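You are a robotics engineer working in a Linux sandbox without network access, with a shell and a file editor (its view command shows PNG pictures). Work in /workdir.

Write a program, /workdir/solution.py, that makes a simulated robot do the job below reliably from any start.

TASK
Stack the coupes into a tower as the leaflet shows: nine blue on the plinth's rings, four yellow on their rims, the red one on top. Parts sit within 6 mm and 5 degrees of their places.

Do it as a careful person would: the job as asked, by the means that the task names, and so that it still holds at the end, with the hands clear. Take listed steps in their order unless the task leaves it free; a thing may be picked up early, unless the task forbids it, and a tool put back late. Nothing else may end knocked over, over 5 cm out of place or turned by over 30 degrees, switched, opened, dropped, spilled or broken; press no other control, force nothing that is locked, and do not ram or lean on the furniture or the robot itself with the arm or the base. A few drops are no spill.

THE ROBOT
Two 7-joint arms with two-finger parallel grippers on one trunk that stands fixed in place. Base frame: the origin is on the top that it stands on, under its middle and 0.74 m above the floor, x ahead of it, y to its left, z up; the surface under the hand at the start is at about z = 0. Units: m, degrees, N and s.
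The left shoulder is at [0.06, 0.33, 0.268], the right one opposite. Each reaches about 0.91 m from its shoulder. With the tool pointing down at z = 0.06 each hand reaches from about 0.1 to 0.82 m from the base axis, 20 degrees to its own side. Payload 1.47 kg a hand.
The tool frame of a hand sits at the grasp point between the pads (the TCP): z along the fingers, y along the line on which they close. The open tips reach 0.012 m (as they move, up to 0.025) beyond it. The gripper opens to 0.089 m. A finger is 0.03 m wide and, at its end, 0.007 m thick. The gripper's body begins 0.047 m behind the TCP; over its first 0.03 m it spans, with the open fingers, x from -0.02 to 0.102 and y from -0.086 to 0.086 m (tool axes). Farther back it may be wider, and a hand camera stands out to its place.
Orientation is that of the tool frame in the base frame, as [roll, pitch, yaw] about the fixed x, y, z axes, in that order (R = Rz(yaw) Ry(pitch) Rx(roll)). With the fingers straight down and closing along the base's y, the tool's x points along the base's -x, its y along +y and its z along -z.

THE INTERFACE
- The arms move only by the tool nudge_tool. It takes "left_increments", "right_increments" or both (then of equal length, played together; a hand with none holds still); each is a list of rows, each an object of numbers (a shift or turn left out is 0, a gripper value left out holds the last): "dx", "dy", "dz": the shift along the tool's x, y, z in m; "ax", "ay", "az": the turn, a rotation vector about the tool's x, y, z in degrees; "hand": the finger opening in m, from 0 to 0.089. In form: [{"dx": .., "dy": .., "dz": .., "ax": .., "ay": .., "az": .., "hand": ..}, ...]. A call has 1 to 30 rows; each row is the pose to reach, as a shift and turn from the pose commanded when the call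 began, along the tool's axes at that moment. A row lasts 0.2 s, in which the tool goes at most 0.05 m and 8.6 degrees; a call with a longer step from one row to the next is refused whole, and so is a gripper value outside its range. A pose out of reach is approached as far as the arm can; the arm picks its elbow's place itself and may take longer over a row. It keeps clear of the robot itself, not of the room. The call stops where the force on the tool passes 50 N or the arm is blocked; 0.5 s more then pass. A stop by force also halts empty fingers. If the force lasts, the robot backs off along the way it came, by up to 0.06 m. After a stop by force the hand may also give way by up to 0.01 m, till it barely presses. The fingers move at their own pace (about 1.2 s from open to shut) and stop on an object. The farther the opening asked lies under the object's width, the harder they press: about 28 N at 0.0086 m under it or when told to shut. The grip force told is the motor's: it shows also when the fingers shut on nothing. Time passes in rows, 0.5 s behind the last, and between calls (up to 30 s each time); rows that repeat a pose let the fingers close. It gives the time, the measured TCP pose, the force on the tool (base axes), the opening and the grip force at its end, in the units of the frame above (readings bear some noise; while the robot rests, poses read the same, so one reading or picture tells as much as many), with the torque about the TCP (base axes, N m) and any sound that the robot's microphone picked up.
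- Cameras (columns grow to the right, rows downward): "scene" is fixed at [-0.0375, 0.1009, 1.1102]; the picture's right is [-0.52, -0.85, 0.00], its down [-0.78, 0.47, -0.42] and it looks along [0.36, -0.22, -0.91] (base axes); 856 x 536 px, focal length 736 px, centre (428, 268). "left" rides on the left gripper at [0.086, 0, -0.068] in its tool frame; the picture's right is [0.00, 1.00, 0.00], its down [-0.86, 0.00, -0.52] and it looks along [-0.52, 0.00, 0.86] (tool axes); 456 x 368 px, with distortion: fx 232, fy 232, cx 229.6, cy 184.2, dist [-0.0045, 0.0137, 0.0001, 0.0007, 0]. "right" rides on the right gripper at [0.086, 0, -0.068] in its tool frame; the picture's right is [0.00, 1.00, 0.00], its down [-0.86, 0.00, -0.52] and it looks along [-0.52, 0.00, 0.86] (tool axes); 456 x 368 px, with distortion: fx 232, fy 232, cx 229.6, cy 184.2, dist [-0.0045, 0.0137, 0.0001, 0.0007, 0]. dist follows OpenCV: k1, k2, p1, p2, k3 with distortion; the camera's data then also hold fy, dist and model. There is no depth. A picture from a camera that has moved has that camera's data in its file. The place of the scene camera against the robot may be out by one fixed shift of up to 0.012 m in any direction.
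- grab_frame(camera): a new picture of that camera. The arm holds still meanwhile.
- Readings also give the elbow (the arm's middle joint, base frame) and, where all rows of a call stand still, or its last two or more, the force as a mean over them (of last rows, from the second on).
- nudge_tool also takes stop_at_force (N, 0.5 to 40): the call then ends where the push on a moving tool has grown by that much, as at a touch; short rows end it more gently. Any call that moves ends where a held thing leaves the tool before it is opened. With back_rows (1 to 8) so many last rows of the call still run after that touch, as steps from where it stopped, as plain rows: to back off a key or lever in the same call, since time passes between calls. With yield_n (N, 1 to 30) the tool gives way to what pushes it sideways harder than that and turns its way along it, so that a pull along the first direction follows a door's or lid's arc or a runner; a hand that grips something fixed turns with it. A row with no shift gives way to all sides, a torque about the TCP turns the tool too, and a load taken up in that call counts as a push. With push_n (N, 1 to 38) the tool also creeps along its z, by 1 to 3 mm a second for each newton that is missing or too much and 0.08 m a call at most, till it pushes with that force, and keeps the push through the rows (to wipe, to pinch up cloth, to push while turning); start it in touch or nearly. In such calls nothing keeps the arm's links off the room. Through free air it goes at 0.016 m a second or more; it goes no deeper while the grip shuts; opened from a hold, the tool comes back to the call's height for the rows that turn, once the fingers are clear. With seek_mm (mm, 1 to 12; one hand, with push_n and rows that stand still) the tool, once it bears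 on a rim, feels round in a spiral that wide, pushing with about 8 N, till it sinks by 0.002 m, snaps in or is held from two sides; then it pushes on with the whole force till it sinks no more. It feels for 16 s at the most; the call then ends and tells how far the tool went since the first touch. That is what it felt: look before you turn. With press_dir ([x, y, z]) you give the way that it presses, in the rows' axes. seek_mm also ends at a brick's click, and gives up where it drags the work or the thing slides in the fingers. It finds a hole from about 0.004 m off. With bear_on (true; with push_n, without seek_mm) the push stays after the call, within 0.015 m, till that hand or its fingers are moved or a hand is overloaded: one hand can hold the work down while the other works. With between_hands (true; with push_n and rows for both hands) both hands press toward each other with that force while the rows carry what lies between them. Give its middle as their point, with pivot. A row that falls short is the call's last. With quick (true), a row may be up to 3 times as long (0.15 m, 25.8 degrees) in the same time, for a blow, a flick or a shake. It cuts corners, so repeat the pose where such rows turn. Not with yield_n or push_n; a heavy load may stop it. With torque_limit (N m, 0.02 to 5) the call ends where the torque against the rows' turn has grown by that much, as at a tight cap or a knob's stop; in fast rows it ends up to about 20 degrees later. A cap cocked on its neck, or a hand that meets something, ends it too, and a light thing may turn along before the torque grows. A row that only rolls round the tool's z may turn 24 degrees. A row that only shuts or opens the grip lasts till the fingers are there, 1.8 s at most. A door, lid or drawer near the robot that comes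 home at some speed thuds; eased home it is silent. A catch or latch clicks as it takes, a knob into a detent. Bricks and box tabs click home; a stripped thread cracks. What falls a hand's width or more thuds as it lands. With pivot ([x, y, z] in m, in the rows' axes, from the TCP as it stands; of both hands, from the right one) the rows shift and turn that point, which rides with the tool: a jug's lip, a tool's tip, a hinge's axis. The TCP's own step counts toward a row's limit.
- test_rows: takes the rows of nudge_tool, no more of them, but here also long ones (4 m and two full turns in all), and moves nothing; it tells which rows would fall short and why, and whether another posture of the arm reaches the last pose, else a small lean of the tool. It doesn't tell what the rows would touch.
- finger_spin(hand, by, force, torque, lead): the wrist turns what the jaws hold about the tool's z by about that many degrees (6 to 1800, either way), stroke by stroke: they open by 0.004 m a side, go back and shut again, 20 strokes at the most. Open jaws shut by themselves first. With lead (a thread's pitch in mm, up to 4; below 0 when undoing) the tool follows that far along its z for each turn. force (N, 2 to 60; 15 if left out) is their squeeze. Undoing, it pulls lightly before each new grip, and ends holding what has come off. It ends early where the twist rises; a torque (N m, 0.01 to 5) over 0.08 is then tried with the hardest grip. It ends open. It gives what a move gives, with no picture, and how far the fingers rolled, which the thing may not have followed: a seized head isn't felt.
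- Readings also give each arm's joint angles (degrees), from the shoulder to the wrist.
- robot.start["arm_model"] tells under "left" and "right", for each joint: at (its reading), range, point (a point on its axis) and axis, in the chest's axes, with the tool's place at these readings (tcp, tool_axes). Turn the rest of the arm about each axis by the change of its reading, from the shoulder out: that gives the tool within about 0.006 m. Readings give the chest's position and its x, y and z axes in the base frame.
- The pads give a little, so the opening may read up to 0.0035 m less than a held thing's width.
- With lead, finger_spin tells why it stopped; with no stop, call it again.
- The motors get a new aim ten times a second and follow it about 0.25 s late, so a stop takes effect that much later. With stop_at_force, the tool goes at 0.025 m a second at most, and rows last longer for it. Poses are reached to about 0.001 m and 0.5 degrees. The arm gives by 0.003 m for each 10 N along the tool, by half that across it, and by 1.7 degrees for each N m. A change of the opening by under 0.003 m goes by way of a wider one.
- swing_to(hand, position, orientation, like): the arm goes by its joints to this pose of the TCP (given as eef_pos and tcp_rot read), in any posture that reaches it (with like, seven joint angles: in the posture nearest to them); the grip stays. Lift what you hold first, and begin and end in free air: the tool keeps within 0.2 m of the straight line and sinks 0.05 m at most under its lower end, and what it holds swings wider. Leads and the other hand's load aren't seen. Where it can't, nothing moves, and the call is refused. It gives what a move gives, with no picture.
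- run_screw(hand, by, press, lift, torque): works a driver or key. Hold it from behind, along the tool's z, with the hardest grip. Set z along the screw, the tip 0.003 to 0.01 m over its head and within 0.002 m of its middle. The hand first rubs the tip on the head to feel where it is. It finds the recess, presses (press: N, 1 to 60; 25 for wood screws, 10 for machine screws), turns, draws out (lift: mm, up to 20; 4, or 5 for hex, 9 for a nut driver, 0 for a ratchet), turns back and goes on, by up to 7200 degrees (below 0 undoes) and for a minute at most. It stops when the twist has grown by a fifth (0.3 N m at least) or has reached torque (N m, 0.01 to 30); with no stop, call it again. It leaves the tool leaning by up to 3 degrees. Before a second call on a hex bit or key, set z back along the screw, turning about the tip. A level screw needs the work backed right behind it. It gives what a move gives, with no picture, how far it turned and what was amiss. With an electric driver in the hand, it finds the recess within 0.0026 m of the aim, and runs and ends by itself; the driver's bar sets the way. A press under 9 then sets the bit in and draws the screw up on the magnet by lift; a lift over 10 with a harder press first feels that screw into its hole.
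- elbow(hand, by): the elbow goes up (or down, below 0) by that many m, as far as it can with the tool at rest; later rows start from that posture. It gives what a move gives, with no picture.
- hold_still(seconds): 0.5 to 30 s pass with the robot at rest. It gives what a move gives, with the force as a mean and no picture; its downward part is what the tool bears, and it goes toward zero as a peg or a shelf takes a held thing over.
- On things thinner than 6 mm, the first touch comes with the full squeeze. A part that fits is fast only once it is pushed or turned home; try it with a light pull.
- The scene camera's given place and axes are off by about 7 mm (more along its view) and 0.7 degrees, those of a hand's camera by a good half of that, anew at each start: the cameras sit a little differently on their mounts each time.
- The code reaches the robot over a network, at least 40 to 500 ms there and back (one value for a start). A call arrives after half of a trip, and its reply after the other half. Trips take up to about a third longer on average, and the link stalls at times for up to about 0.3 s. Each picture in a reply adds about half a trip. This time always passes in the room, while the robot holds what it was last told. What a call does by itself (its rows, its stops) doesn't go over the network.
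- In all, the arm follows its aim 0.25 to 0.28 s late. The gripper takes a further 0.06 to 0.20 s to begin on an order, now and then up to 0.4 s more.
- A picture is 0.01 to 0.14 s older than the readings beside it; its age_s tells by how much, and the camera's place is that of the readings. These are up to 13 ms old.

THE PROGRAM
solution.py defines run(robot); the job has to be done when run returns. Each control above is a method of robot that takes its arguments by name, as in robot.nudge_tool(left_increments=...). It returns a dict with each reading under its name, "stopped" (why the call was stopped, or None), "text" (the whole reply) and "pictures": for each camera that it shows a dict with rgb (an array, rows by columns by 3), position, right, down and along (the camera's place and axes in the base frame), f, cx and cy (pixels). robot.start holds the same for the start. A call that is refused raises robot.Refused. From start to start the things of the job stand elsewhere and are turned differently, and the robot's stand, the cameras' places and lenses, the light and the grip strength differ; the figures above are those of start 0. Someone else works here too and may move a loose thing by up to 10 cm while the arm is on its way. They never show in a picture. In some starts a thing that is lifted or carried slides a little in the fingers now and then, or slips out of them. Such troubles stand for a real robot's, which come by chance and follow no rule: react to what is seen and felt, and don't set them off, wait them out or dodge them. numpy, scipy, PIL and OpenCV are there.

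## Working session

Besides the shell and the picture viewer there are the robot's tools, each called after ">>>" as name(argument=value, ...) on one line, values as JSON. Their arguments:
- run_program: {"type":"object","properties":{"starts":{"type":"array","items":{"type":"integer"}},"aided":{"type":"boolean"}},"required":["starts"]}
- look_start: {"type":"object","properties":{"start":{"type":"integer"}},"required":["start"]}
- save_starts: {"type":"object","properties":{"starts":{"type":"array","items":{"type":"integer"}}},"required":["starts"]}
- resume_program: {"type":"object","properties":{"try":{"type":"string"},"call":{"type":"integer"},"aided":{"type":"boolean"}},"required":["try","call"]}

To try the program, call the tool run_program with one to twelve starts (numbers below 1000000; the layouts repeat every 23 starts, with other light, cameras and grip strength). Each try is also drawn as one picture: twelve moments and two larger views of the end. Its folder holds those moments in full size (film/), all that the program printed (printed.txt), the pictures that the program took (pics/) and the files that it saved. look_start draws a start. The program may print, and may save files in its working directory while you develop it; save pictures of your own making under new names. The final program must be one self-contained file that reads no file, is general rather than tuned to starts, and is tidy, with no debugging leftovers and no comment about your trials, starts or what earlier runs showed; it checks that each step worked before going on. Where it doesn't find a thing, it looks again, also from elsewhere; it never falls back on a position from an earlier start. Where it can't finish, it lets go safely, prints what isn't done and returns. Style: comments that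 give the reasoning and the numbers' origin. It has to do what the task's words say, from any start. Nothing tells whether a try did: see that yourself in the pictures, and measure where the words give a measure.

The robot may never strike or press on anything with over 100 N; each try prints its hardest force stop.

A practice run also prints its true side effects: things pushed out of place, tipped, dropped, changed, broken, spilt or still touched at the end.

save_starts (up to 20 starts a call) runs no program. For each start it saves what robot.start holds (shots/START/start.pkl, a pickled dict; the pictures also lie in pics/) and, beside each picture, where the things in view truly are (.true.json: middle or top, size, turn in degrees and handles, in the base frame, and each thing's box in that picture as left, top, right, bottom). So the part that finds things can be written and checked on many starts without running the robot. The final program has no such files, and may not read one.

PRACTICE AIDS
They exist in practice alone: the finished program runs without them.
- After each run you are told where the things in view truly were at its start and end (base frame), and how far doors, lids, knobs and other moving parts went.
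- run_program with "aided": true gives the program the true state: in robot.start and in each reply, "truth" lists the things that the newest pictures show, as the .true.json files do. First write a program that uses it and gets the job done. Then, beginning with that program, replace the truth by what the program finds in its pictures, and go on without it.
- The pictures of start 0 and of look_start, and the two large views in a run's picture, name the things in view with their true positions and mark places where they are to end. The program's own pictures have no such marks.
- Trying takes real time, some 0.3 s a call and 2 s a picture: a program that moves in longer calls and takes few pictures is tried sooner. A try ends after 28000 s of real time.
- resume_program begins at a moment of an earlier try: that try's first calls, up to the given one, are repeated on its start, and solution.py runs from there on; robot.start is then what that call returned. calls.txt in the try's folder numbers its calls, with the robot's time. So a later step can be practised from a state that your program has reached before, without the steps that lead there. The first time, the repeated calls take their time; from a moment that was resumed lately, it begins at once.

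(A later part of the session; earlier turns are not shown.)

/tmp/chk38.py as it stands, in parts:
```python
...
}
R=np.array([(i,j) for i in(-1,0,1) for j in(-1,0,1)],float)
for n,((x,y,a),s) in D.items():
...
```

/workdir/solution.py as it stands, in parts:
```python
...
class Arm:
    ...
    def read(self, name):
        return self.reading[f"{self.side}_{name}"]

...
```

View /workdir/runs/038_start267/film.png

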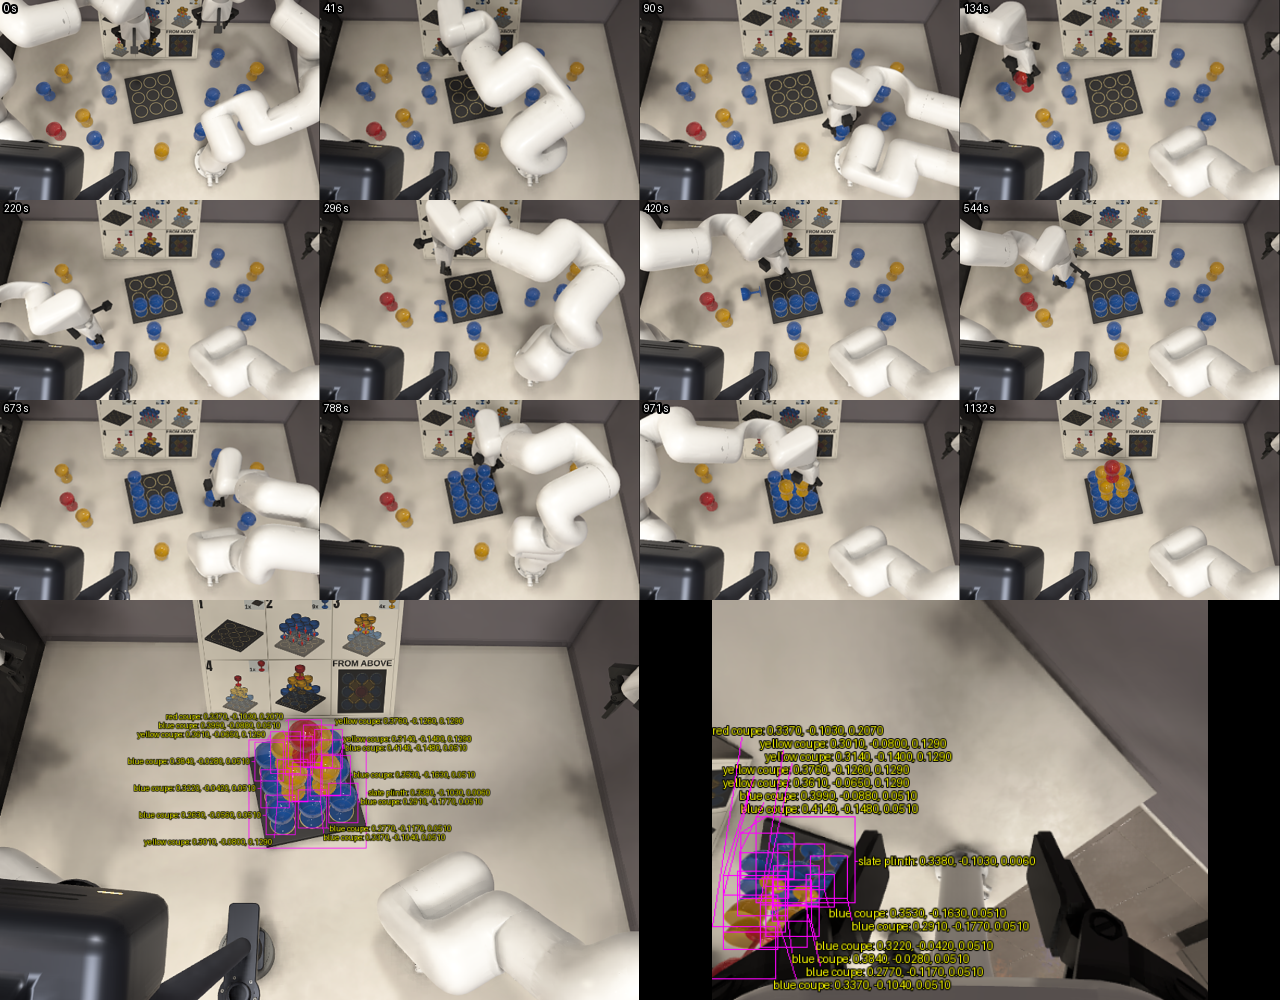

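>>> run_program(starts=[271,272,273,274,275,276,277,278,279,280,281], aided=false)

```text
start 271: the program ran to its end; ended at 663 s after 416 calls; force stops 0; side effects: none; picture: runs/039_start271/film.png
truly, at the start (base frame, m): slate plinth middle [0.371, 0.088, 0.006], turned 83.0 degrees; blue coupe middle [0.28, 0.334, 0.039], turned -80.0 degrees; blue coupe middle [0.515, -0.246, 0.039], turned -32.0 degrees; blue coupe middle [0.237, -0.382, 0.039], turned 129.0 degrees; blue coupe middle [0.068, 0.194, 0.039], turned -39.0 degrees; blue coupe middle [0.105, 0.032, 0.039], turned 103.0 degrees; blue coupe middle [0.421, 0.303, 0.039], turned -133.0 degrees; blue coupe middle [0.288, -0.128, 0.039], turned -109.0 degrees; blue coupe middle [0.499, 0.464, 0.039], turned -102.0 degrees; blue coupe middle [0.163, -0.26, 0.039], turned 125.0 degrees; yellow coupe middle [0.259, 0.446, 0.039], turned 80.0 degrees; yellow coupe middle [0.109, -0.108, 0.039], turned -150.0 degrees; yellow coupe middle [0.395, 0.393, 0.039], turned -105.0 degrees; yellow coupe middle [0.378, -0.159, 0.039], turned 73.0 degrees; red coupe middle [0.194, 0.265, 0.039], turned -32.0 degrees; leaflet middle [0.612, 0.114, 0.133], turned -93.0 degrees
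truly, at the end (base frame, m): slate plinth middle [0.371, 0.088, 0.006], turned 83.0 degrees; blue coupe middle [0.423, 0.018, 0.051], turned -102.0 degrees; blue coupe middle [0.316, 0.157, 0.051], turned 10.0 degrees; blue coupe middle [0.377, 0.148, 0.051], turned -162.0 degrees; blue coupe middle [0.3, 0.035, 0.051], turned 56.0 degrees; blue coupe middle [0.308, 0.095, 0.051], turned 133.0 degrees; blue coupe middle [0.362, 0.026, 0.051], turned 179.0 degrees; blue coupe middle [0.431, 0.08, 0.051], turned -98.0 degrees; blue coupe middle [0.369, 0.087, 0.051], turned -156.0 degrees; blue coupe middle [0.439, 0.142, 0.051], turned 174.0 degrees; yellow coupe middle [0.397, 0.053, 0.129], turned 13.0 degrees; yellow coupe middle [0.403, 0.116, 0.129], turned -103.0 degrees; yellow coupe middle [0.336, 0.062, 0.129], turned -168.0 degrees; yellow coupe middle [0.343, 0.123, 0.129], turned 97.0 degrees; red coupe middle [0.371, 0.088, 0.207], turned 19.0 degrees
Trouble: the blue coupe is not where it was seen.
The tower stands.

start 272: the program ran to its end; ended at 666 s after 422 calls; force stops 0; side effects: none; picture: runs/039_start272/film.png
truly, at the start (base frame, m): slate plinth middle [0.219, 0.028, 0.006], turned -94.0 degrees; blue coupe middle [0.205, 0.338, 0.039], turned -129.0 degrees; blue coupe middle [0.362, -0.289, 0.039], turned -129.0 degrees; blue coupe middle [0.508, 0.275, 0.039], turned -143.0 degrees; blue coupe middle [0.183, -0.183, 0.039], turned 150.0 degrees; blue coupe middle [0.377, 0.325, 0.039], turned 16.0 degrees; blue coupe middle [0.33, -0.462, 0.039], turned -17.0 degrees; blue coupe middle [0.37, -0.172, 0.039], turned 101.0 degrees; blue coupe middle [0.207, -0.28, 0.039], turned 44.0 degrees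; yellow coupe middle [0.141, 0.22, 0.039], turned 129.0 degrees; yellow coupe middle [0.429, -0.515, 0.039], turned 27.0 degrees; yellow coupe middle [0.296, 0.228, 0.039], turned 50.0 degrees; yellow coupe middle [0.219, -0.381, 0.039], turned 159.0 degrees; red coupe middle [0.457, -0.066, 0.039], turned 44.0 degrees; leaflet middle [0.621, -0.154, 0.133], turned -90.0 degrees
truly, at the end (base frame, m): slate plinth middle [0.219, 0.028, 0.006], turned -94.0 degrees; blue coupe middle [0.284, 0.084, 0.051], turned -105.0 degrees; blue coupe middle [0.215, -0.034, 0.051], turned -23.0 degrees; blue coupe middle [0.158, 0.033, 0.051], turned -65.0 degrees; blue coupe middle [0.218, 0.027, 0.051], turned 159.0 degrees; blue coupe middle [0.28, 0.023, 0.051], turned 163.0 degrees; blue coupe middle [0.276, -0.04, 0.051], turned 14.0 degrees; blue coupe middle [0.161, 0.093, 0.051], turned 101.0 degrees; blue coupe middle [0.153, -0.029, 0.051], turned 115.0 degrees; blue coupe middle [0.223, 0.089, 0.051], turned 72.0 degrees; yellow coupe middle [0.252, 0.056, 0.129], turned 118.0 degrees; yellow coupe middle [0.191, 0.061, 0.129], turned 125.0 degrees; yellow coupe middle [0.247, -0.005, 0.129], turned 116.0 degrees; yellow coupe middle [0.185, -0.002, 0.129], turned -140.0 degrees; red coupe middle [0.22, 0.027, 0.207], turned 26.0 degrees
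The tower stands.

start 273: the program ran to its end; ended at 725 s after 398 calls; force stops 0; side effects: none; picture: runs/039_start273/film.png
truly, at the start (base frame, m): slate plinth middle [0.201, 0.059, 0.006], turned -104.0 degrees; blue coupe middle [0.303, 0.362, 0.039], turned 147.0 degrees; blue coupe middle [0.252, -0.137, 0.039], turned -16.0 degrees; blue coupe middle [0.127, -0.194, 0.039], turned 60.0 degrees; blue coupe middle [0.159, 0.515, 0.039], turned 176.0 degrees; blue coupe middle [0.434, 0.055, 0.039], turned -138.0 degrees; blue coupe middle [0.317, 0.48, 0.039], turned -52.0 degrees; blue coupe middle [0.45, -0.184, 0.039], turned -138.0 degrees; blue coupe middle [0.501, 0.386, 0.039], turned -163.0 degrees; blue coupe middle [0.342, -0.13, 0.039], turned 112.0 degrees; yellow coupe middle [0.463, 0.476, 0.039], turned 18.0 degrees; yellow coupe middle [0.548, -0.275, 0.039], turned -169.0 degrees; yellow coupe middle [0.243, 0.253, 0.039], turned 81.0 degrees; yellow coupe middle [0.215, -0.259, 0.039], turned -167.0 degrees; red coupe middle [0.437, 0.177, 0.039], turned -42.0 degrees; leaflet middle [0.607, 0.095, 0.133], turned -91.0 degrees
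truly, at the end (base frame, m): slate plinth middle [0.201, 0.059, 0.006], turned -104.0 degrees; blue coupe middle [0.2, 0.059, 0.051], turned 80.0 degrees; blue coupe middle [0.14, 0.073, 0.051], turned 15.0 degrees; blue coupe middle [0.126, 0.013, 0.051], turned 118.0 degrees; blue coupe middle [0.275, 0.105, 0.051], turned 70.0 degrees; blue coupe middle [0.245, -0.016, 0.051], turned -170.0 degrees; blue coupe middle [0.259, 0.043, 0.051], turned -138.0 degrees; blue coupe middle [0.185, 0.0, 0.051], turned -81.0 degrees; blue coupe middle [0.214, 0.12, 0.051], turned 131.0 degrees; blue coupe middle [0.155, 0.134, 0.051], turned 152.0 degrees; yellow coupe middle [0.162, 0.038, 0.129], turned -75.0 degrees; yellow coupe middle [0.178, 0.097, 0.129], turned -114.0 degrees; yellow coupe middle [0.222, 0.022, 0.129], turned 85.0 degrees; yellow coupe middle [0.238, 0.082, 0.129], turned -136.0 degrees; red coupe middle [0.2, 0.06, 0.207], turned -94.0 degrees
Trouble: the fingers did not close on the coupe.
The tower stands.

start 274: the program ran to its end; ended at 681 s after 436 calls; force stops 0; side effects: none; picture: runs/039_start274/film.png
truly, at the start (base frame, m): slate plinth middle [0.245, -0.15, 0.006], turned -90.0 degrees; blue coupe middle [0.107, 0.005, 0.039], turned -7.0 degrees; blue coupe middle [0.233, -0.323, 0.039], turned -18.0 degrees; blue coupe middle [0.205, -0.595, 0.039], turned 53.0 degrees; blue coupe middle [0.142, 0.126, 0.039], turned 179.0 degrees; blue coupe middle [0.066, -0.446, 0.039], turned 63.0 degrees; blue coupe middle [0.286, 0.28, 0.039], turned 82.0 degrees; blue coupe middle [0.063, -0.198, 0.039], turned -54.0 degrees; blue coupe middle [0.409, -0.193, 0.039], turned 171.0 degrees; blue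 coupe middle [0.192, -0.474, 0.039], turned -31.0 degrees; yellow coupe middle [0.226, 0.124, 0.039], turned -109.0 degrees; yellow coupe middle [0.431, -0.487, 0.039], turned 53.0 degrees; yellow coupe middle [0.367, 0.094, 0.039], turned 116.0 degrees; yellow coupe middle [0.377, -0.325, 0.039], turned -121.0 degrees; red coupe middle [0.412, -0.046, 0.039], turned -66.0 degrees; leaflet middle [0.575, -0.175, 0.133], turned -90.0 degrees
truly, at the end (base frame, m): slate plinth middle [0.245, -0.15, 0.006], turned -90.0 degrees; blue coupe middle [0.244, -0.214, 0.051], turned 29.0 degrees; blue coupe middle [0.304, -0.089, 0.051], turned 102.0 degrees; blue coupe middle [0.244, -0.089, 0.051], turned 175.0 degrees; blue coupe middle [0.306, -0.213, 0.051], turned -173.0 degrees; blue coupe middle [0.181, -0.152, 0.051], turned -97.0 degrees; blue coupe middle [0.304, -0.15, 0.051], turned 20.0 degrees; blue coupe middle [0.181, -0.214, 0.051], turned 19.0 degrees; blue coupe middle [0.182, -0.09, 0.051], turned -150.0 degrees; blue coupe middle [0.243, -0.152, 0.051], turned -28.0 degrees; yellow coupe middle [0.273, -0.12, 0.129], turned -118.0 degrees; yellow coupe middle [0.213, -0.121, 0.129], turned 121.0 degrees; yellow coupe middle [0.275, -0.181, 0.129], turned -161.0 degrees; yellow coupe middle [0.214, -0.182, 0.129], turned -92.0 degrees; red coupe middle [0.245, -0.15, 0.207], turned -75.0 degrees
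The tower stands.

start 275: the program ran to its end; ended at 747 s after 380 calls; force stops 0; side effects: none; picture: runs/039_start275/film.png
truly, at the start (base frame, m): slate plinth middle [0.261, -0.004, 0.006], turned 178.0 degrees; blue coupe middle [0.102, 0.163, 0.039], turned -35.0 degrees; blue coupe middle [0.147, -0.18, 0.039], turned 76.0 degrees; blue coupe middle [0.271, -0.173, 0.039], turned -66.0 degrees; blue coupe middle [0.27, 0.294, 0.039], turned -63.0 degrees; blue coupe middle [0.53, -0.287, 0.039], turned 90.0 degrees; blue coupe middle [0.321, 0.421, 0.039], turned 7.0 degrees; blue coupe middle [0.361, -0.313, 0.039], turned -25.0 degrees; blue coupe middle [0.44, 0.167, 0.039], turned 152.0 degrees; blue coupe middle [0.201, -0.323, 0.039], turned 151.0 degrees; yellow coupe middle [0.195, 0.184, 0.039], turned 31.0 degrees; yellow coupe middle [0.196, -0.41, 0.039], turned 174.0 degrees; yellow coupe middle [0.418, 0.356, 0.039], turned 57.0 degrees; yellow coupe middle [0.431, -0.033, 0.039], turned 31.0 degrees; red coupe middle [0.351, 0.193, 0.039], turned 173.0 degrees; leaflet middle [0.603, 0.041, 0.133], turned -92.0 degrees
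truly, at the end (base frame, m): slate plinth middle [0.261, -0.004, 0.006], turned 178.0 degrees; blue coupe middle [0.198, -0.001, 0.051], turned 48.0 degrees; blue coupe middle [0.324, 0.055, 0.051], turned 58.0 degrees; blue coupe middle [0.196, -0.063, 0.051], turned -45.0 degrees; blue coupe middle [0.258, -0.005, 0.051], turned -117.0 degrees; blue coupe middle [0.258, -0.067, 0.051], turned 142.0 degrees; blue coupe middle [0.321, -0.008, 0.051], turned -60.0 degrees; blue coupe middle [0.201, 0.061, 0.051], turned 44.0 degrees; blue coupe middle [0.319, -0.069, 0.051], turned 157.0 degrees; blue coupe middle [0.262, 0.058, 0.051], turned -178.0 degrees; yellow coupe middle [0.292, 0.026, 0.129], turned -2.0 degrees; yellow coupe middle [0.231, 0.029, 0.129], turned -83.0 degrees; yellow coupe middle [0.289, -0.037, 0.129], turned 80.0 degrees; yellow coupe middle [0.229, -0.034, 0.129], turned 51.0 degrees; red coupe middle [0.259, -0.005, 0.207], turned -119.0 degrees
The tower stands.

start 276: the program ran to its end; ended at 720 s after 464 calls; force stops 0; side effects: none; picture: runs/039_start276/film.png
truly, at the start (base frame, m): slate plinth middle [0.379, -0.195, 0.006], turned -2.0 degrees; blue coupe middle [0.221, 0.147, 0.039], turned -99.0 degrees; blue coupe middle [0.279, -0.388, 0.039], turned -149.0 degrees; blue coupe middle [0.519, -0.61, 0.039], turned 161.0 degrees; blue coupe middle [0.247, 0.039, 0.039], turned 114.0 degrees; blue coupe middle [0.451, -0.449, 0.039], turned -106.0 degrees; blue coupe middle [0.461, 0.186, 0.039], turned 1.0 degrees; blue coupe middle [0.397, -0.612, 0.039], turned 76.0 degrees; blue coupe middle [0.43, 0.021, 0.039], turned -46.0 degrees; blue coupe middle [0.08, -0.202, 0.039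], turned 173.0 degrees; yellow coupe middle [0.112, -0.112, 0.039], turned -83.0 degrees; yellow coupe middle [0.351, 0.187, 0.039], turned -130.0 degrees; yellow coupe middle [0.4, -0.354, 0.039], turned -172.0 degrees; red coupe middle [0.209, -0.226, 0.039], turned -87.0 degrees; leaflet middle [0.608, -0.188, 0.133], turned -90.0 degrees
truly, at the end (base frame, m): slate plinth middle [0.379, -0.195, 0.006], turned -2.0 degrees; blue coupe middle [0.44, -0.198, 0.051], turned 1.0 degrees; blue coupe middle [0.377, -0.256, 0.051], turned -127.0 degrees; blue coupe middle [0.378, -0.196, 0.051], turned -140.0 degrees; blue coupe middle [0.382, -0.134, 0.051], turned 80.0 degrees; blue coupe middle [0.438, -0.258, 0.051], turned -82.0 degrees; blue coupe middle [0.442, -0.136, 0.051], turned 77.0 degrees; blue coupe middle [0.32, -0.131, 0.051], turned 144.0 degrees; blue coupe middle [0.317, -0.193, 0.051], turned -62.0 degrees; blue coupe middle [0.316, -0.256, 0.051], turned 133.0 degrees; yellow coupe middle [0.409, -0.228, 0.129], turned -152.0 degrees; yellow coupe middle [0.348, -0.163, 0.129], turned 35.0 degrees; yellow coupe middle [0.409, -0.165, 0.129], turned -166.0 degrees; yellow coupe middle [0.347, -0.224, 0.129], turned 160.0 degrees; red coupe middle [0.379, -0.193, 0.207], turned -74.0 degrees
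Trouble: there is no room for the coupe as it is held now.
The tower stands.

start 277: the program ran to its end; ended at 614 s after 378 calls; force stops 0; side effects: none; picture: runs/039_start277/film.png
truly, at the start (base frame, m): slate plinth middle [0.254, -0.153, 0.006], turned 84.0 degrees; blue coupe middle [0.324, 0.057, 0.039], turned -152.0 degrees; blue coupe middle [0.254, -0.361, 0.039], turned 116.0 degrees; blue coupe middle [0.435, -0.676, 0.039], turned -54.0 degrees; blue coupe middle [0.153, 0.179, 0.039], turned -118.0 degrees; blue coupe middle [0.407, -0.478, 0.039], turned -48.0 degrees; blue coupe middle [0.345, 0.16, 0.039], turned 28.0 degrees; blue coupe middle [0.533, -0.539, 0.039], turned -29.0 degrees; blue coupe middle [0.444, -0.032, 0.039], turned -67.0 degrees; blue coupe middle [0.155, -0.487, 0.039], turned 9.0 degrees; yellow coupe middle [0.181, 0.045, 0.039], turned 25.0 degrees; yellow coupe middle [0.264, -0.602, 0.039], turned 122.0 degrees; yellow coupe middle [0.595, 0.108, 0.039], turned 73.0 degrees; yellow coupe middle [0.321, -0.45, 0.039], turned -88.0 degrees; red coupe middle [0.444, -0.135, 0.039], turned -62.0 degrees; leaflet middle [0.609, -0.217, 0.133], turned -91.0 degrees
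truly, at the end (base frame, m): slate plinth middle [0.254, -0.153, 0.006], turned 84.0 degrees; blue coupe middle [0.184, -0.209, 0.051], turned -66.0 degrees; blue coupe middle [0.32, -0.099, 0.051], turned 148.0 degrees; blue coupe middle [0.313, -0.161, 0.051], turned 27.0 degrees; blue coupe middle [0.257, -0.093, 0.051], turned -39.0 degrees; blue coupe middle [0.197, -0.084, 0.051], turned 30.0 degrees; blue coupe middle [0.308, -0.222, 0.051], turned -16.0 degrees; blue coupe middle [0.252, -0.154, 0.051], turned 50.0 degrees; blue coupe middle [0.248, -0.216, 0.051], turned -104.0 degrees; blue coupe middle [0.191, -0.146, 0.051], turned 76.0 degrees; yellow coupe middle [0.225, -0.119, 0.129], turned -8.0 degrees; yellow coupe middle [0.28, -0.187, 0.129], turned -146.0 degrees; yellow coupe middle [0.286, -0.125, 0.129], turned 27.0 degrees; yellow coupe middle [0.218, -0.18, 0.129], turned -24.0 degrees; red coupe middle [0.253, -0.151, 0.207], turned -139.0 degrees
Trouble: the blue coupe is not where it was seen.
Trouble: the right hand has no way to the blue coupe.
The tower stands.

start 278: the program ran to its end; ended at 695 s after 380 calls; force stops 0; side effects: none; picture: runs/039_start278/film.png
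truly, at the start (base frame, m): slate plinth middle [0.255, 0.024, 0.006], turned -177.0 degrees; blue coupe middle [0.315, 0.438, 0.039], turned -3.0 degrees; blue coupe middle [0.259, -0.152, 0.039], turned -43.0 degrees; blue coupe middle [0.302, -0.318, 0.039], turned 38.0 degrees; blue coupe middle [0.066, 0.106, 0.039], turned 82.0 degrees; blue coupe middle [0.447, -0.034, 0.039], turned -83.0 degrees; blue coupe middle [0.292, 0.223, 0.039], turned 158.0 degrees; blue coupe middle [0.581, -0.286, 0.039], turned -97.0 degrees; blue coupe middle [0.069, 0.209, 0.039], turned 37.0 degrees; blue coupe middle [0.186, -0.246, 0.039], turned -166.0 degrees; yellow coupe middle [0.433, 0.222, 0.039], turned -156.0 degrees; yellow coupe middle [0.095, -0.173, 0.039], turned -34.0 degrees; yellow coupe middle [0.507, 0.323, 0.039], turned 33.0 degrees; yellow coupe middle [0.41, -0.184, 0.039], turned -111.0 degrees; red coupe middle [0.401, 0.417, 0.039], turned 120.0 degrees; leaflet middle [0.625, 0.051, 0.133], turned -90.0 degrees
truly, at the end (base frame, m): slate plinth middle [0.255, 0.024, 0.006], turned -177.0 degrees; blue coupe middle [0.314, 0.089, 0.051], turned -68.0 degrees; blue coupe middle [0.253, 0.026, 0.051], turned -113.0 degrees; blue coupe middle [0.315, 0.029, 0.051], turned 98.0 degrees; blue coupe middle [0.192, 0.021, 0.051], turned 98.0 degrees; blue coupe middle [0.252, 0.086, 0.051], turned -96.0 degrees; blue coupe middle [0.19, 0.083, 0.051], turned 155.0 degrees; blue coupe middle [0.257, -0.037, 0.051], turned -38.0 degrees; blue coupe middle [0.196, -0.04, 0.051], turned 81.0 degrees; blue coupe middle [0.319, -0.034, 0.051], turned 139.0 degrees; yellow coupe middle [0.221, 0.054, 0.129], turned 152.0 degrees; yellow coupe middle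 [0.286, -0.004, 0.129], turned -58.0 degrees; yellow coupe middle [0.225, -0.008, 0.129], turned -25.0 degrees; yellow coupe middle [0.283, 0.057, 0.129], turned -68.0 degrees; red coupe middle [0.254, 0.023, 0.207], turned 63.0 degrees
Trouble: the coupe did not touch down where it should.
The tower stands.

start 279: the program ran to its end; ended at 695 s after 367 calls; force stops 0; side effects: none; picture: runs/039_start279/film.png
truly, at the start (base frame, m): slate plinth middle [0.223, -0.096, 0.006], turned -78.0 degrees; blue coupe middle [0.389, 0.161, 0.039], turned -10.0 degrees; blue coupe middle [0.423, -0.151, 0.039], turned -73.0 degrees; blue coupe middle [0.572, -0.347, 0.039], turned 170.0 degrees; blue coupe middle [0.231, 0.098, 0.039], turned -52.0 degrees; blue coupe middle [0.213, -0.322, 0.039], turned 126.0 degrees; blue coupe middle [0.282, 0.259, 0.039], turned 60.0 degrees; blue coupe middle [0.308, -0.29, 0.039], turned 119.0 degrees; blue coupe middle [0.417, -0.029, 0.039], turned -70.0 degrees; blue coupe middle [0.388, -0.515, 0.039], turned -130.0 degrees; yellow coupe middle [0.141, 0.154, 0.039], turned 15.0 degrees; yellow coupe middle [0.412, -0.387, 0.039], turned -6.0 degrees; yellow coupe middle [0.483, 0.244, 0.039], turned 164.0 degrees; red coupe middle [0.391, 0.258, 0.039], turned 133.0 degrees; leaflet middle [0.593, -0.07, 0.133], turned -84.0 degrees
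truly, at the end (base frame, m): slate plinth middle [0.223, -0.096, 0.006], turned -78.0 degrees; blue coupe middle [0.283, -0.085, 0.051], turned -46.0 degrees; blue coupe middle [0.175, -0.17, 0.051], turned -42.0 degrees; blue coupe middle [0.161, -0.11, 0.051], turned -42.0 degrees; blue coupe middle [0.223, -0.097, 0.051], turned 59.0 degrees; blue coupe middle [0.27, -0.023, 0.051], turned 170.0 degrees; blue coupe middle [0.209, -0.036, 0.051], turned 14.0 degrees; blue coupe middle [0.295, -0.143, 0.051], turned 152.0 degrees; blue coupe middle [0.234, -0.156, 0.051], turned -68.0 degrees; blue coupe middle [0.148, -0.048, 0.051], turned -29.0 degrees; yellow coupe middle [0.246, -0.06, 0.129], turned 21.0 degrees; yellow coupe middle [0.197, -0.133, 0.129], turned 44.0 degrees; yellow coupe middle [0.261, -0.12, 0.129], turned -127.0 degrees; yellow coupe middle [0.184, -0.072, 0.129], turned 137.0 degrees; red coupe middle [0.223, -0.095, 0.207], turned -172.0 degrees
Trouble: the yellow coupe is not where it was seen.
The tower stands.

start 280: the program ran to its end; ended at 655 s after 364 calls; force stops 0; side effects: none; picture: runs/039_start280/film.png
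truly, at the start (base frame, m): slate plinth middle [0.246, -0.003, 0.006], turned -84.0 degrees; blue coupe middle [0.309, 0.293, 0.039], turned -24.0 degrees; blue coupe middle [0.286, -0.205, 0.039], turned 10.0 degrees; blue coupe middle [0.428, -0.18, 0.039], turned 9.0 degrees; blue coupe middle [0.428, 0.427, 0.039], turned 138.0 degrees; blue coupe middle [0.439, -0.27, 0.039], turned -177.0 degrees; blue coupe middle [0.399, 0.293, 0.039], turned 88.0 degrees; blue coupe middle [0.324, -0.361, 0.039], turned 91.0 degrees; blue coupe middle [0.108, 0.168, 0.039], turned -42.0 degrees; blue coupe middle [0.472, -0.397, 0.039], turned 74.0 degrees; yellow coupe middle [0.241, 0.401, 0.039], turned 143.0 degrees; yellow coupe middle [0.181, -0.286, 0.039], turned 116.0 degrees; yellow coupe middle [0.183, 0.301, 0.039], turned 67.0 degrees; yellow coupe middle [0.435, -0.065, 0.039], turned 103.0 degrees; red coupe middle [0.2, 0.212, 0.039], turned -71.0 degrees; leaflet middle [0.614, -0.018, 0.133], turned -89.0 degrees
truly, at the end (base frame, m): slate plinth middle [0.246, -0.003, 0.006], turned -84.0 degrees; blue coupe middle [0.184, -0.009, 0.051], turned -84.0 degrees; blue coupe middle [0.302, 0.066, 0.051], turned -57.0 degrees; blue coupe middle [0.246, -0.003, 0.051], turned 53.0 degrees; blue coupe middle [0.238, 0.059, 0.051], turned 55.0 degrees; blue coupe middle [0.308, 0.005, 0.051], turned -135.0 degrees; blue coupe middle [0.189, -0.07, 0.051], turned 25.0 degrees; blue coupe middle [0.253, -0.063, 0.051], turned 149.0 degrees; blue coupe middle [0.176, 0.053, 0.051], turned -37.0 degrees; blue coupe middle [0.314, -0.056, 0.051], turned 133.0 degrees; yellow coupe middle [0.273, 0.033, 0.129], turned 127.0 degrees; yellow coupe middle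 [0.217, -0.037, 0.129], turned 66.0 degrees; yellow coupe middle [0.279, -0.03, 0.129], turned 41.0 degrees; yellow coupe middle [0.212, 0.025, 0.129], turned 134.0 degrees; red coupe middle [0.247, -0.003, 0.207], turned -95.0 degrees
The tower stands.

start 281: the program ran to its end; ended at 682 s after 382 calls; force stops 0; side effects: none; picture: runs/039_start281/film.png
truly, at the start (base frame, m): slate plinth middle [0.205, 0.142, 0.006], turned -169.0 degrees; blue coupe middle [0.269, 0.327, 0.039], turned -43.0 degrees; blue coupe middle [0.424, 0.047, 0.039], turned 61.0 degrees; blue coupe middle [0.357, -0.284, 0.039], turned 92.0 degrees; blue coupe middle [0.498, 0.379, 0.039], turned 165.0 degrees; blue coupe middle [0.376, -0.189, 0.039], turned -173.0 degrees; blue coupe middle [0.392, 0.332, 0.039], turned -113.0 degrees; blue coupe middle [0.355, -0.074, 0.039], turned 9.0 degrees; blue coupe middle [0.449, 0.215, 0.039], turned -117.0 degrees; blue coupe middle [0.112, -0.146, 0.039], turned -158.0 degrees; yellow coupe middle [0.316, 0.436, 0.039], turned 21.0 degrees; yellow coupe middle [0.235, -0.239, 0.039], turned 81.0 degrees; yellow coupe middle [0.492, 0.492, 0.039], turned -95.0 degrees; yellow coupe middle [0.242, -0.156, 0.039], turned -6.0 degrees; leaflet middle [0.617, 0.095, 0.133], turned -90.0 degrees
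truly, at the end (base frame, m): slate plinth middle [0.205, 0.142, 0.006], turned -169.0 degrees; blue coupe middle [0.143, 0.13, 0.051], turned -92.0 degrees; blue coupe middle [0.156, 0.069, 0.051], turned 36.0 degrees; blue coupe middle [0.253, 0.216, 0.051], turned 155.0 degrees; blue coupe middle [0.263, 0.155, 0.051], turned 109.0 degrees; blue coupe middle [0.193, 0.204, 0.051], turned -125.0 degrees; blue coupe middle [0.216, 0.081, 0.051], turned -163.0 degrees; blue coupe middle [0.133, 0.193, 0.051], turned -5.0 degrees; blue coupe middle [0.204, 0.143, 0.051], turned -135.0 degrees; blue coupe middle [0.277, 0.093, 0.051], turned 118.0 degrees; yellow coupe middle [0.168, 0.165, 0.129], turned -65.0 degrees; yellow coupe middle [0.241, 0.118, 0.129], turned 121.0 degrees; yellow coupe middle [0.18, 0.106, 0.129], turned -178.0 degrees; yellow coupe middle [0.229, 0.18, 0.129], turned -83.0 degrees; red coupe middle [0.206, 0.142, 0.207], turned -36.0 degrees
The tower stands.
```

```bash
cd /workdir/dev; python3 - <<'E'
src=open('/tmp/chk38.py').read()
tail=src[src.index('R=np.array'):]
import numpy as np
D={
271:((.371,.088,83),".423 .018 .316 .157 .377 .148 .3 .035 .308 .095 .362 .026 .431 .08 .369 .087 .439 .142 .397 .053 .403 .116 .336 .062 .343 .123 .371 .088"),
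272:((.219,.028,-94),".284 .084 .215 -.034 .158 .033 .218 .027 .28 .023 .276 -.04 .161 .093 .153 -.029 .223 .089 .252 .056 .191 .061 .247 -.005 .185 -.002 .22 .027"),
273:((.201,.059,-104),".2 .059 .14 .073 .126 .013 .275 .105 .245 -.016 .259 .043 .185 0 .214 .12 .155 .134 .162 .038 .178 .097 .222 .022 .238 .082 .2 .06"),
274:((.245,-.15,-90),".244 -.214 .304 -.089 .244 -.089 .306 -.213 .181 -.152 .304 -.15 .181 -.214 .182 -.09 .243 -.152 .273 -.12 .213 -.121 .275 -.181 .214 -.182 .245 -.15"),
275:((.261,-.004,178),".198 -.001 .324 .055 .196 -.063 .258 -.005 .258 -.067 .321 -.008 .201 .061 .319 -.069 .262 .058 .292 .026 .231 .029 .289 -.037 .229 -.034 .259 -.005"),
276:((.379,-.195,-2),".44 -.198 .377 -.256 .378 -.196 .382 -.134 .438 -.258 .442 -.136 .32 -.131 .317 -.193 .316 -.256 .409 -.228 .348 -.163 .409 -.165 .347 -.224 .379 -.193"),
277:((.254,-.153,84),".184 -.209 .32 -.099 .313 -.161 .257 -.093 .197 -.084 .308 -.222 .252 -.154 .248 -.216 .191 -.146 .225 -.119 .28 -.187 .286 -.125 .218 -.18 .253 -.151"),
278:((.255,.024,-177),".314 .089 .253 .026 .315 .029 .192 .021 .252 .086 .19 .083 .257 -.037 .196 -.04 .319 -.034 .221 .054 .286 -.004 .225 -.008 .283 .057 .254 .023"),
279:((.223,-.096,-78),".283 -.085 .175 -.17 .161 -.11 .223 -.097 .27 -.023 .209 -.036 .295 -.143 .234 -.156 .148 -.048 .246 -.06 .197 -.133 .261 -.12 .184 -.072 .223 -.095"),
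280:((.246,-.003,-84),".184 -.009 .302 .066 .246 -.003 .238 .059 .308 .005 .189 -.07 .253 -.063 .176 .053 .314 -.056 .273 .033 .217 -.037 .279 -.03 .212 .025 .247 -.003"),
281:((.205,.142,-169),".143 .13 .156 .069 .253 .216 .263 .155 .193 .204 .216 .081 .133 .193 .204 .143 .277 .093 .168 .165 .241 .118 .18 .106 .229 .18 .206 .142"),
}
exec(tail)
E
cd /workdir; cmp dev/final_038.py solution.py && echo same; cat runs/038_*/printed.txt runs/039_*/printed.txt | sed 's/blue\|yellow\|red /X /' | sort | uniq -c; grep -c slipped runs/03[89]_*/printed.txt | grep -v ':0'; grep -n "^import\|^from\|open(\|print(" solution.py
```

```text
271 worst 2.7 mean 1.5
272 worst 1.9 mean 1.1
273 worst 2.4 mean 1.4
274 worst 3.2 mean 2.1
275 worst 3.2 mean 1.5
276 worst 2.1 mean 1.2
277 worst 3.9 mean 2.1
278 worst 2.8 mean 1.4
279 worst 2.2 mean 1.5
280 worst 2.2 mean 1.4
281 worst 3.1 mean 1.3
same
     23 The tower stands.
      6 Trouble: the X  coupe is not where it was seen.
      7 Trouble: the X  coupe slipped out.
      2 Trouble: the coupe did not touch down where it should.
      1 Trouble: the coupe met something on its way in.
      1 Trouble: the fingers did not close on the coupe.
      1 Trouble: the fingers met something on their way down.
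      1 Trouble: the right hand has no way to the X  coupe.
      1 Trouble: there is no room for the coupe as it is held now.
runs/038_start259/printed.txt:2
runs/038_start267/printed.txt:3
runs/038_start268/printed.txt:1
runs/038_start270/printed.txt:1
7:import copy
8:from collections import Counter, namedtuple
9:from contextlib import suppress
10:from itertools import chain, compress, islice, product
12:import cv2
13:import numpy as np
14:from scipy import ndimage
15:from scipy.optimize import least_squares
16:from scipy.sparse import coo_matrix
17:from scipy.sparse.csgraph import dijkstra
18:from scipy.spatial import KDTree
19:from scipy.spatial.distance import cdist
20:from scipy.spatial.transform import Rotation
1113:            print(f"The {slot} is out of place.")
2118:        print("Not done: " + ", ".join(map(str, gaps)) + "." if gaps else "The tower stands.")
2131:                print(f"Trouble: {trouble}.")
```

View /workdir/runs/039_start278/film.png

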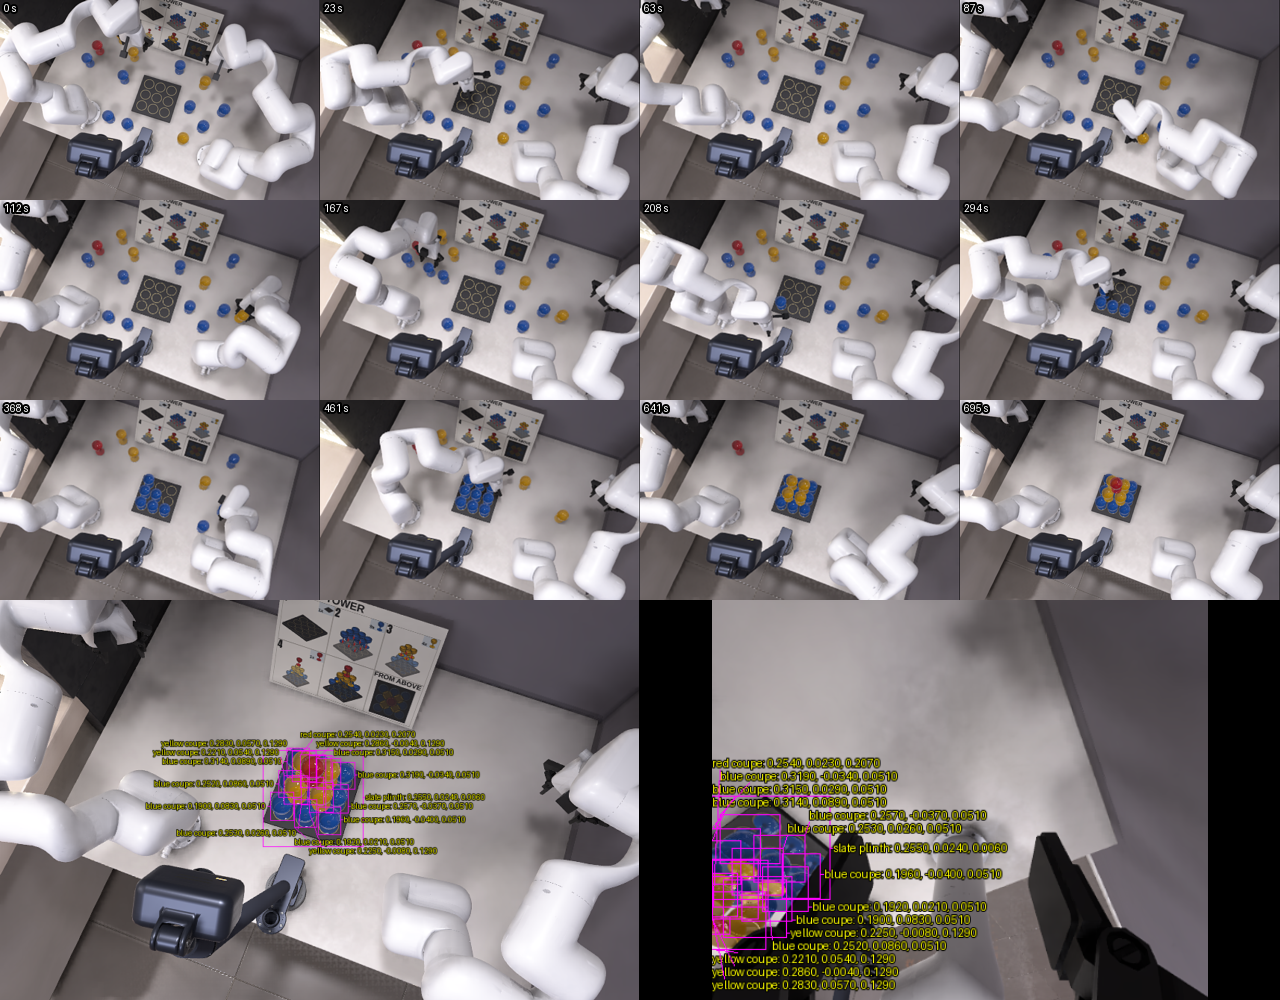

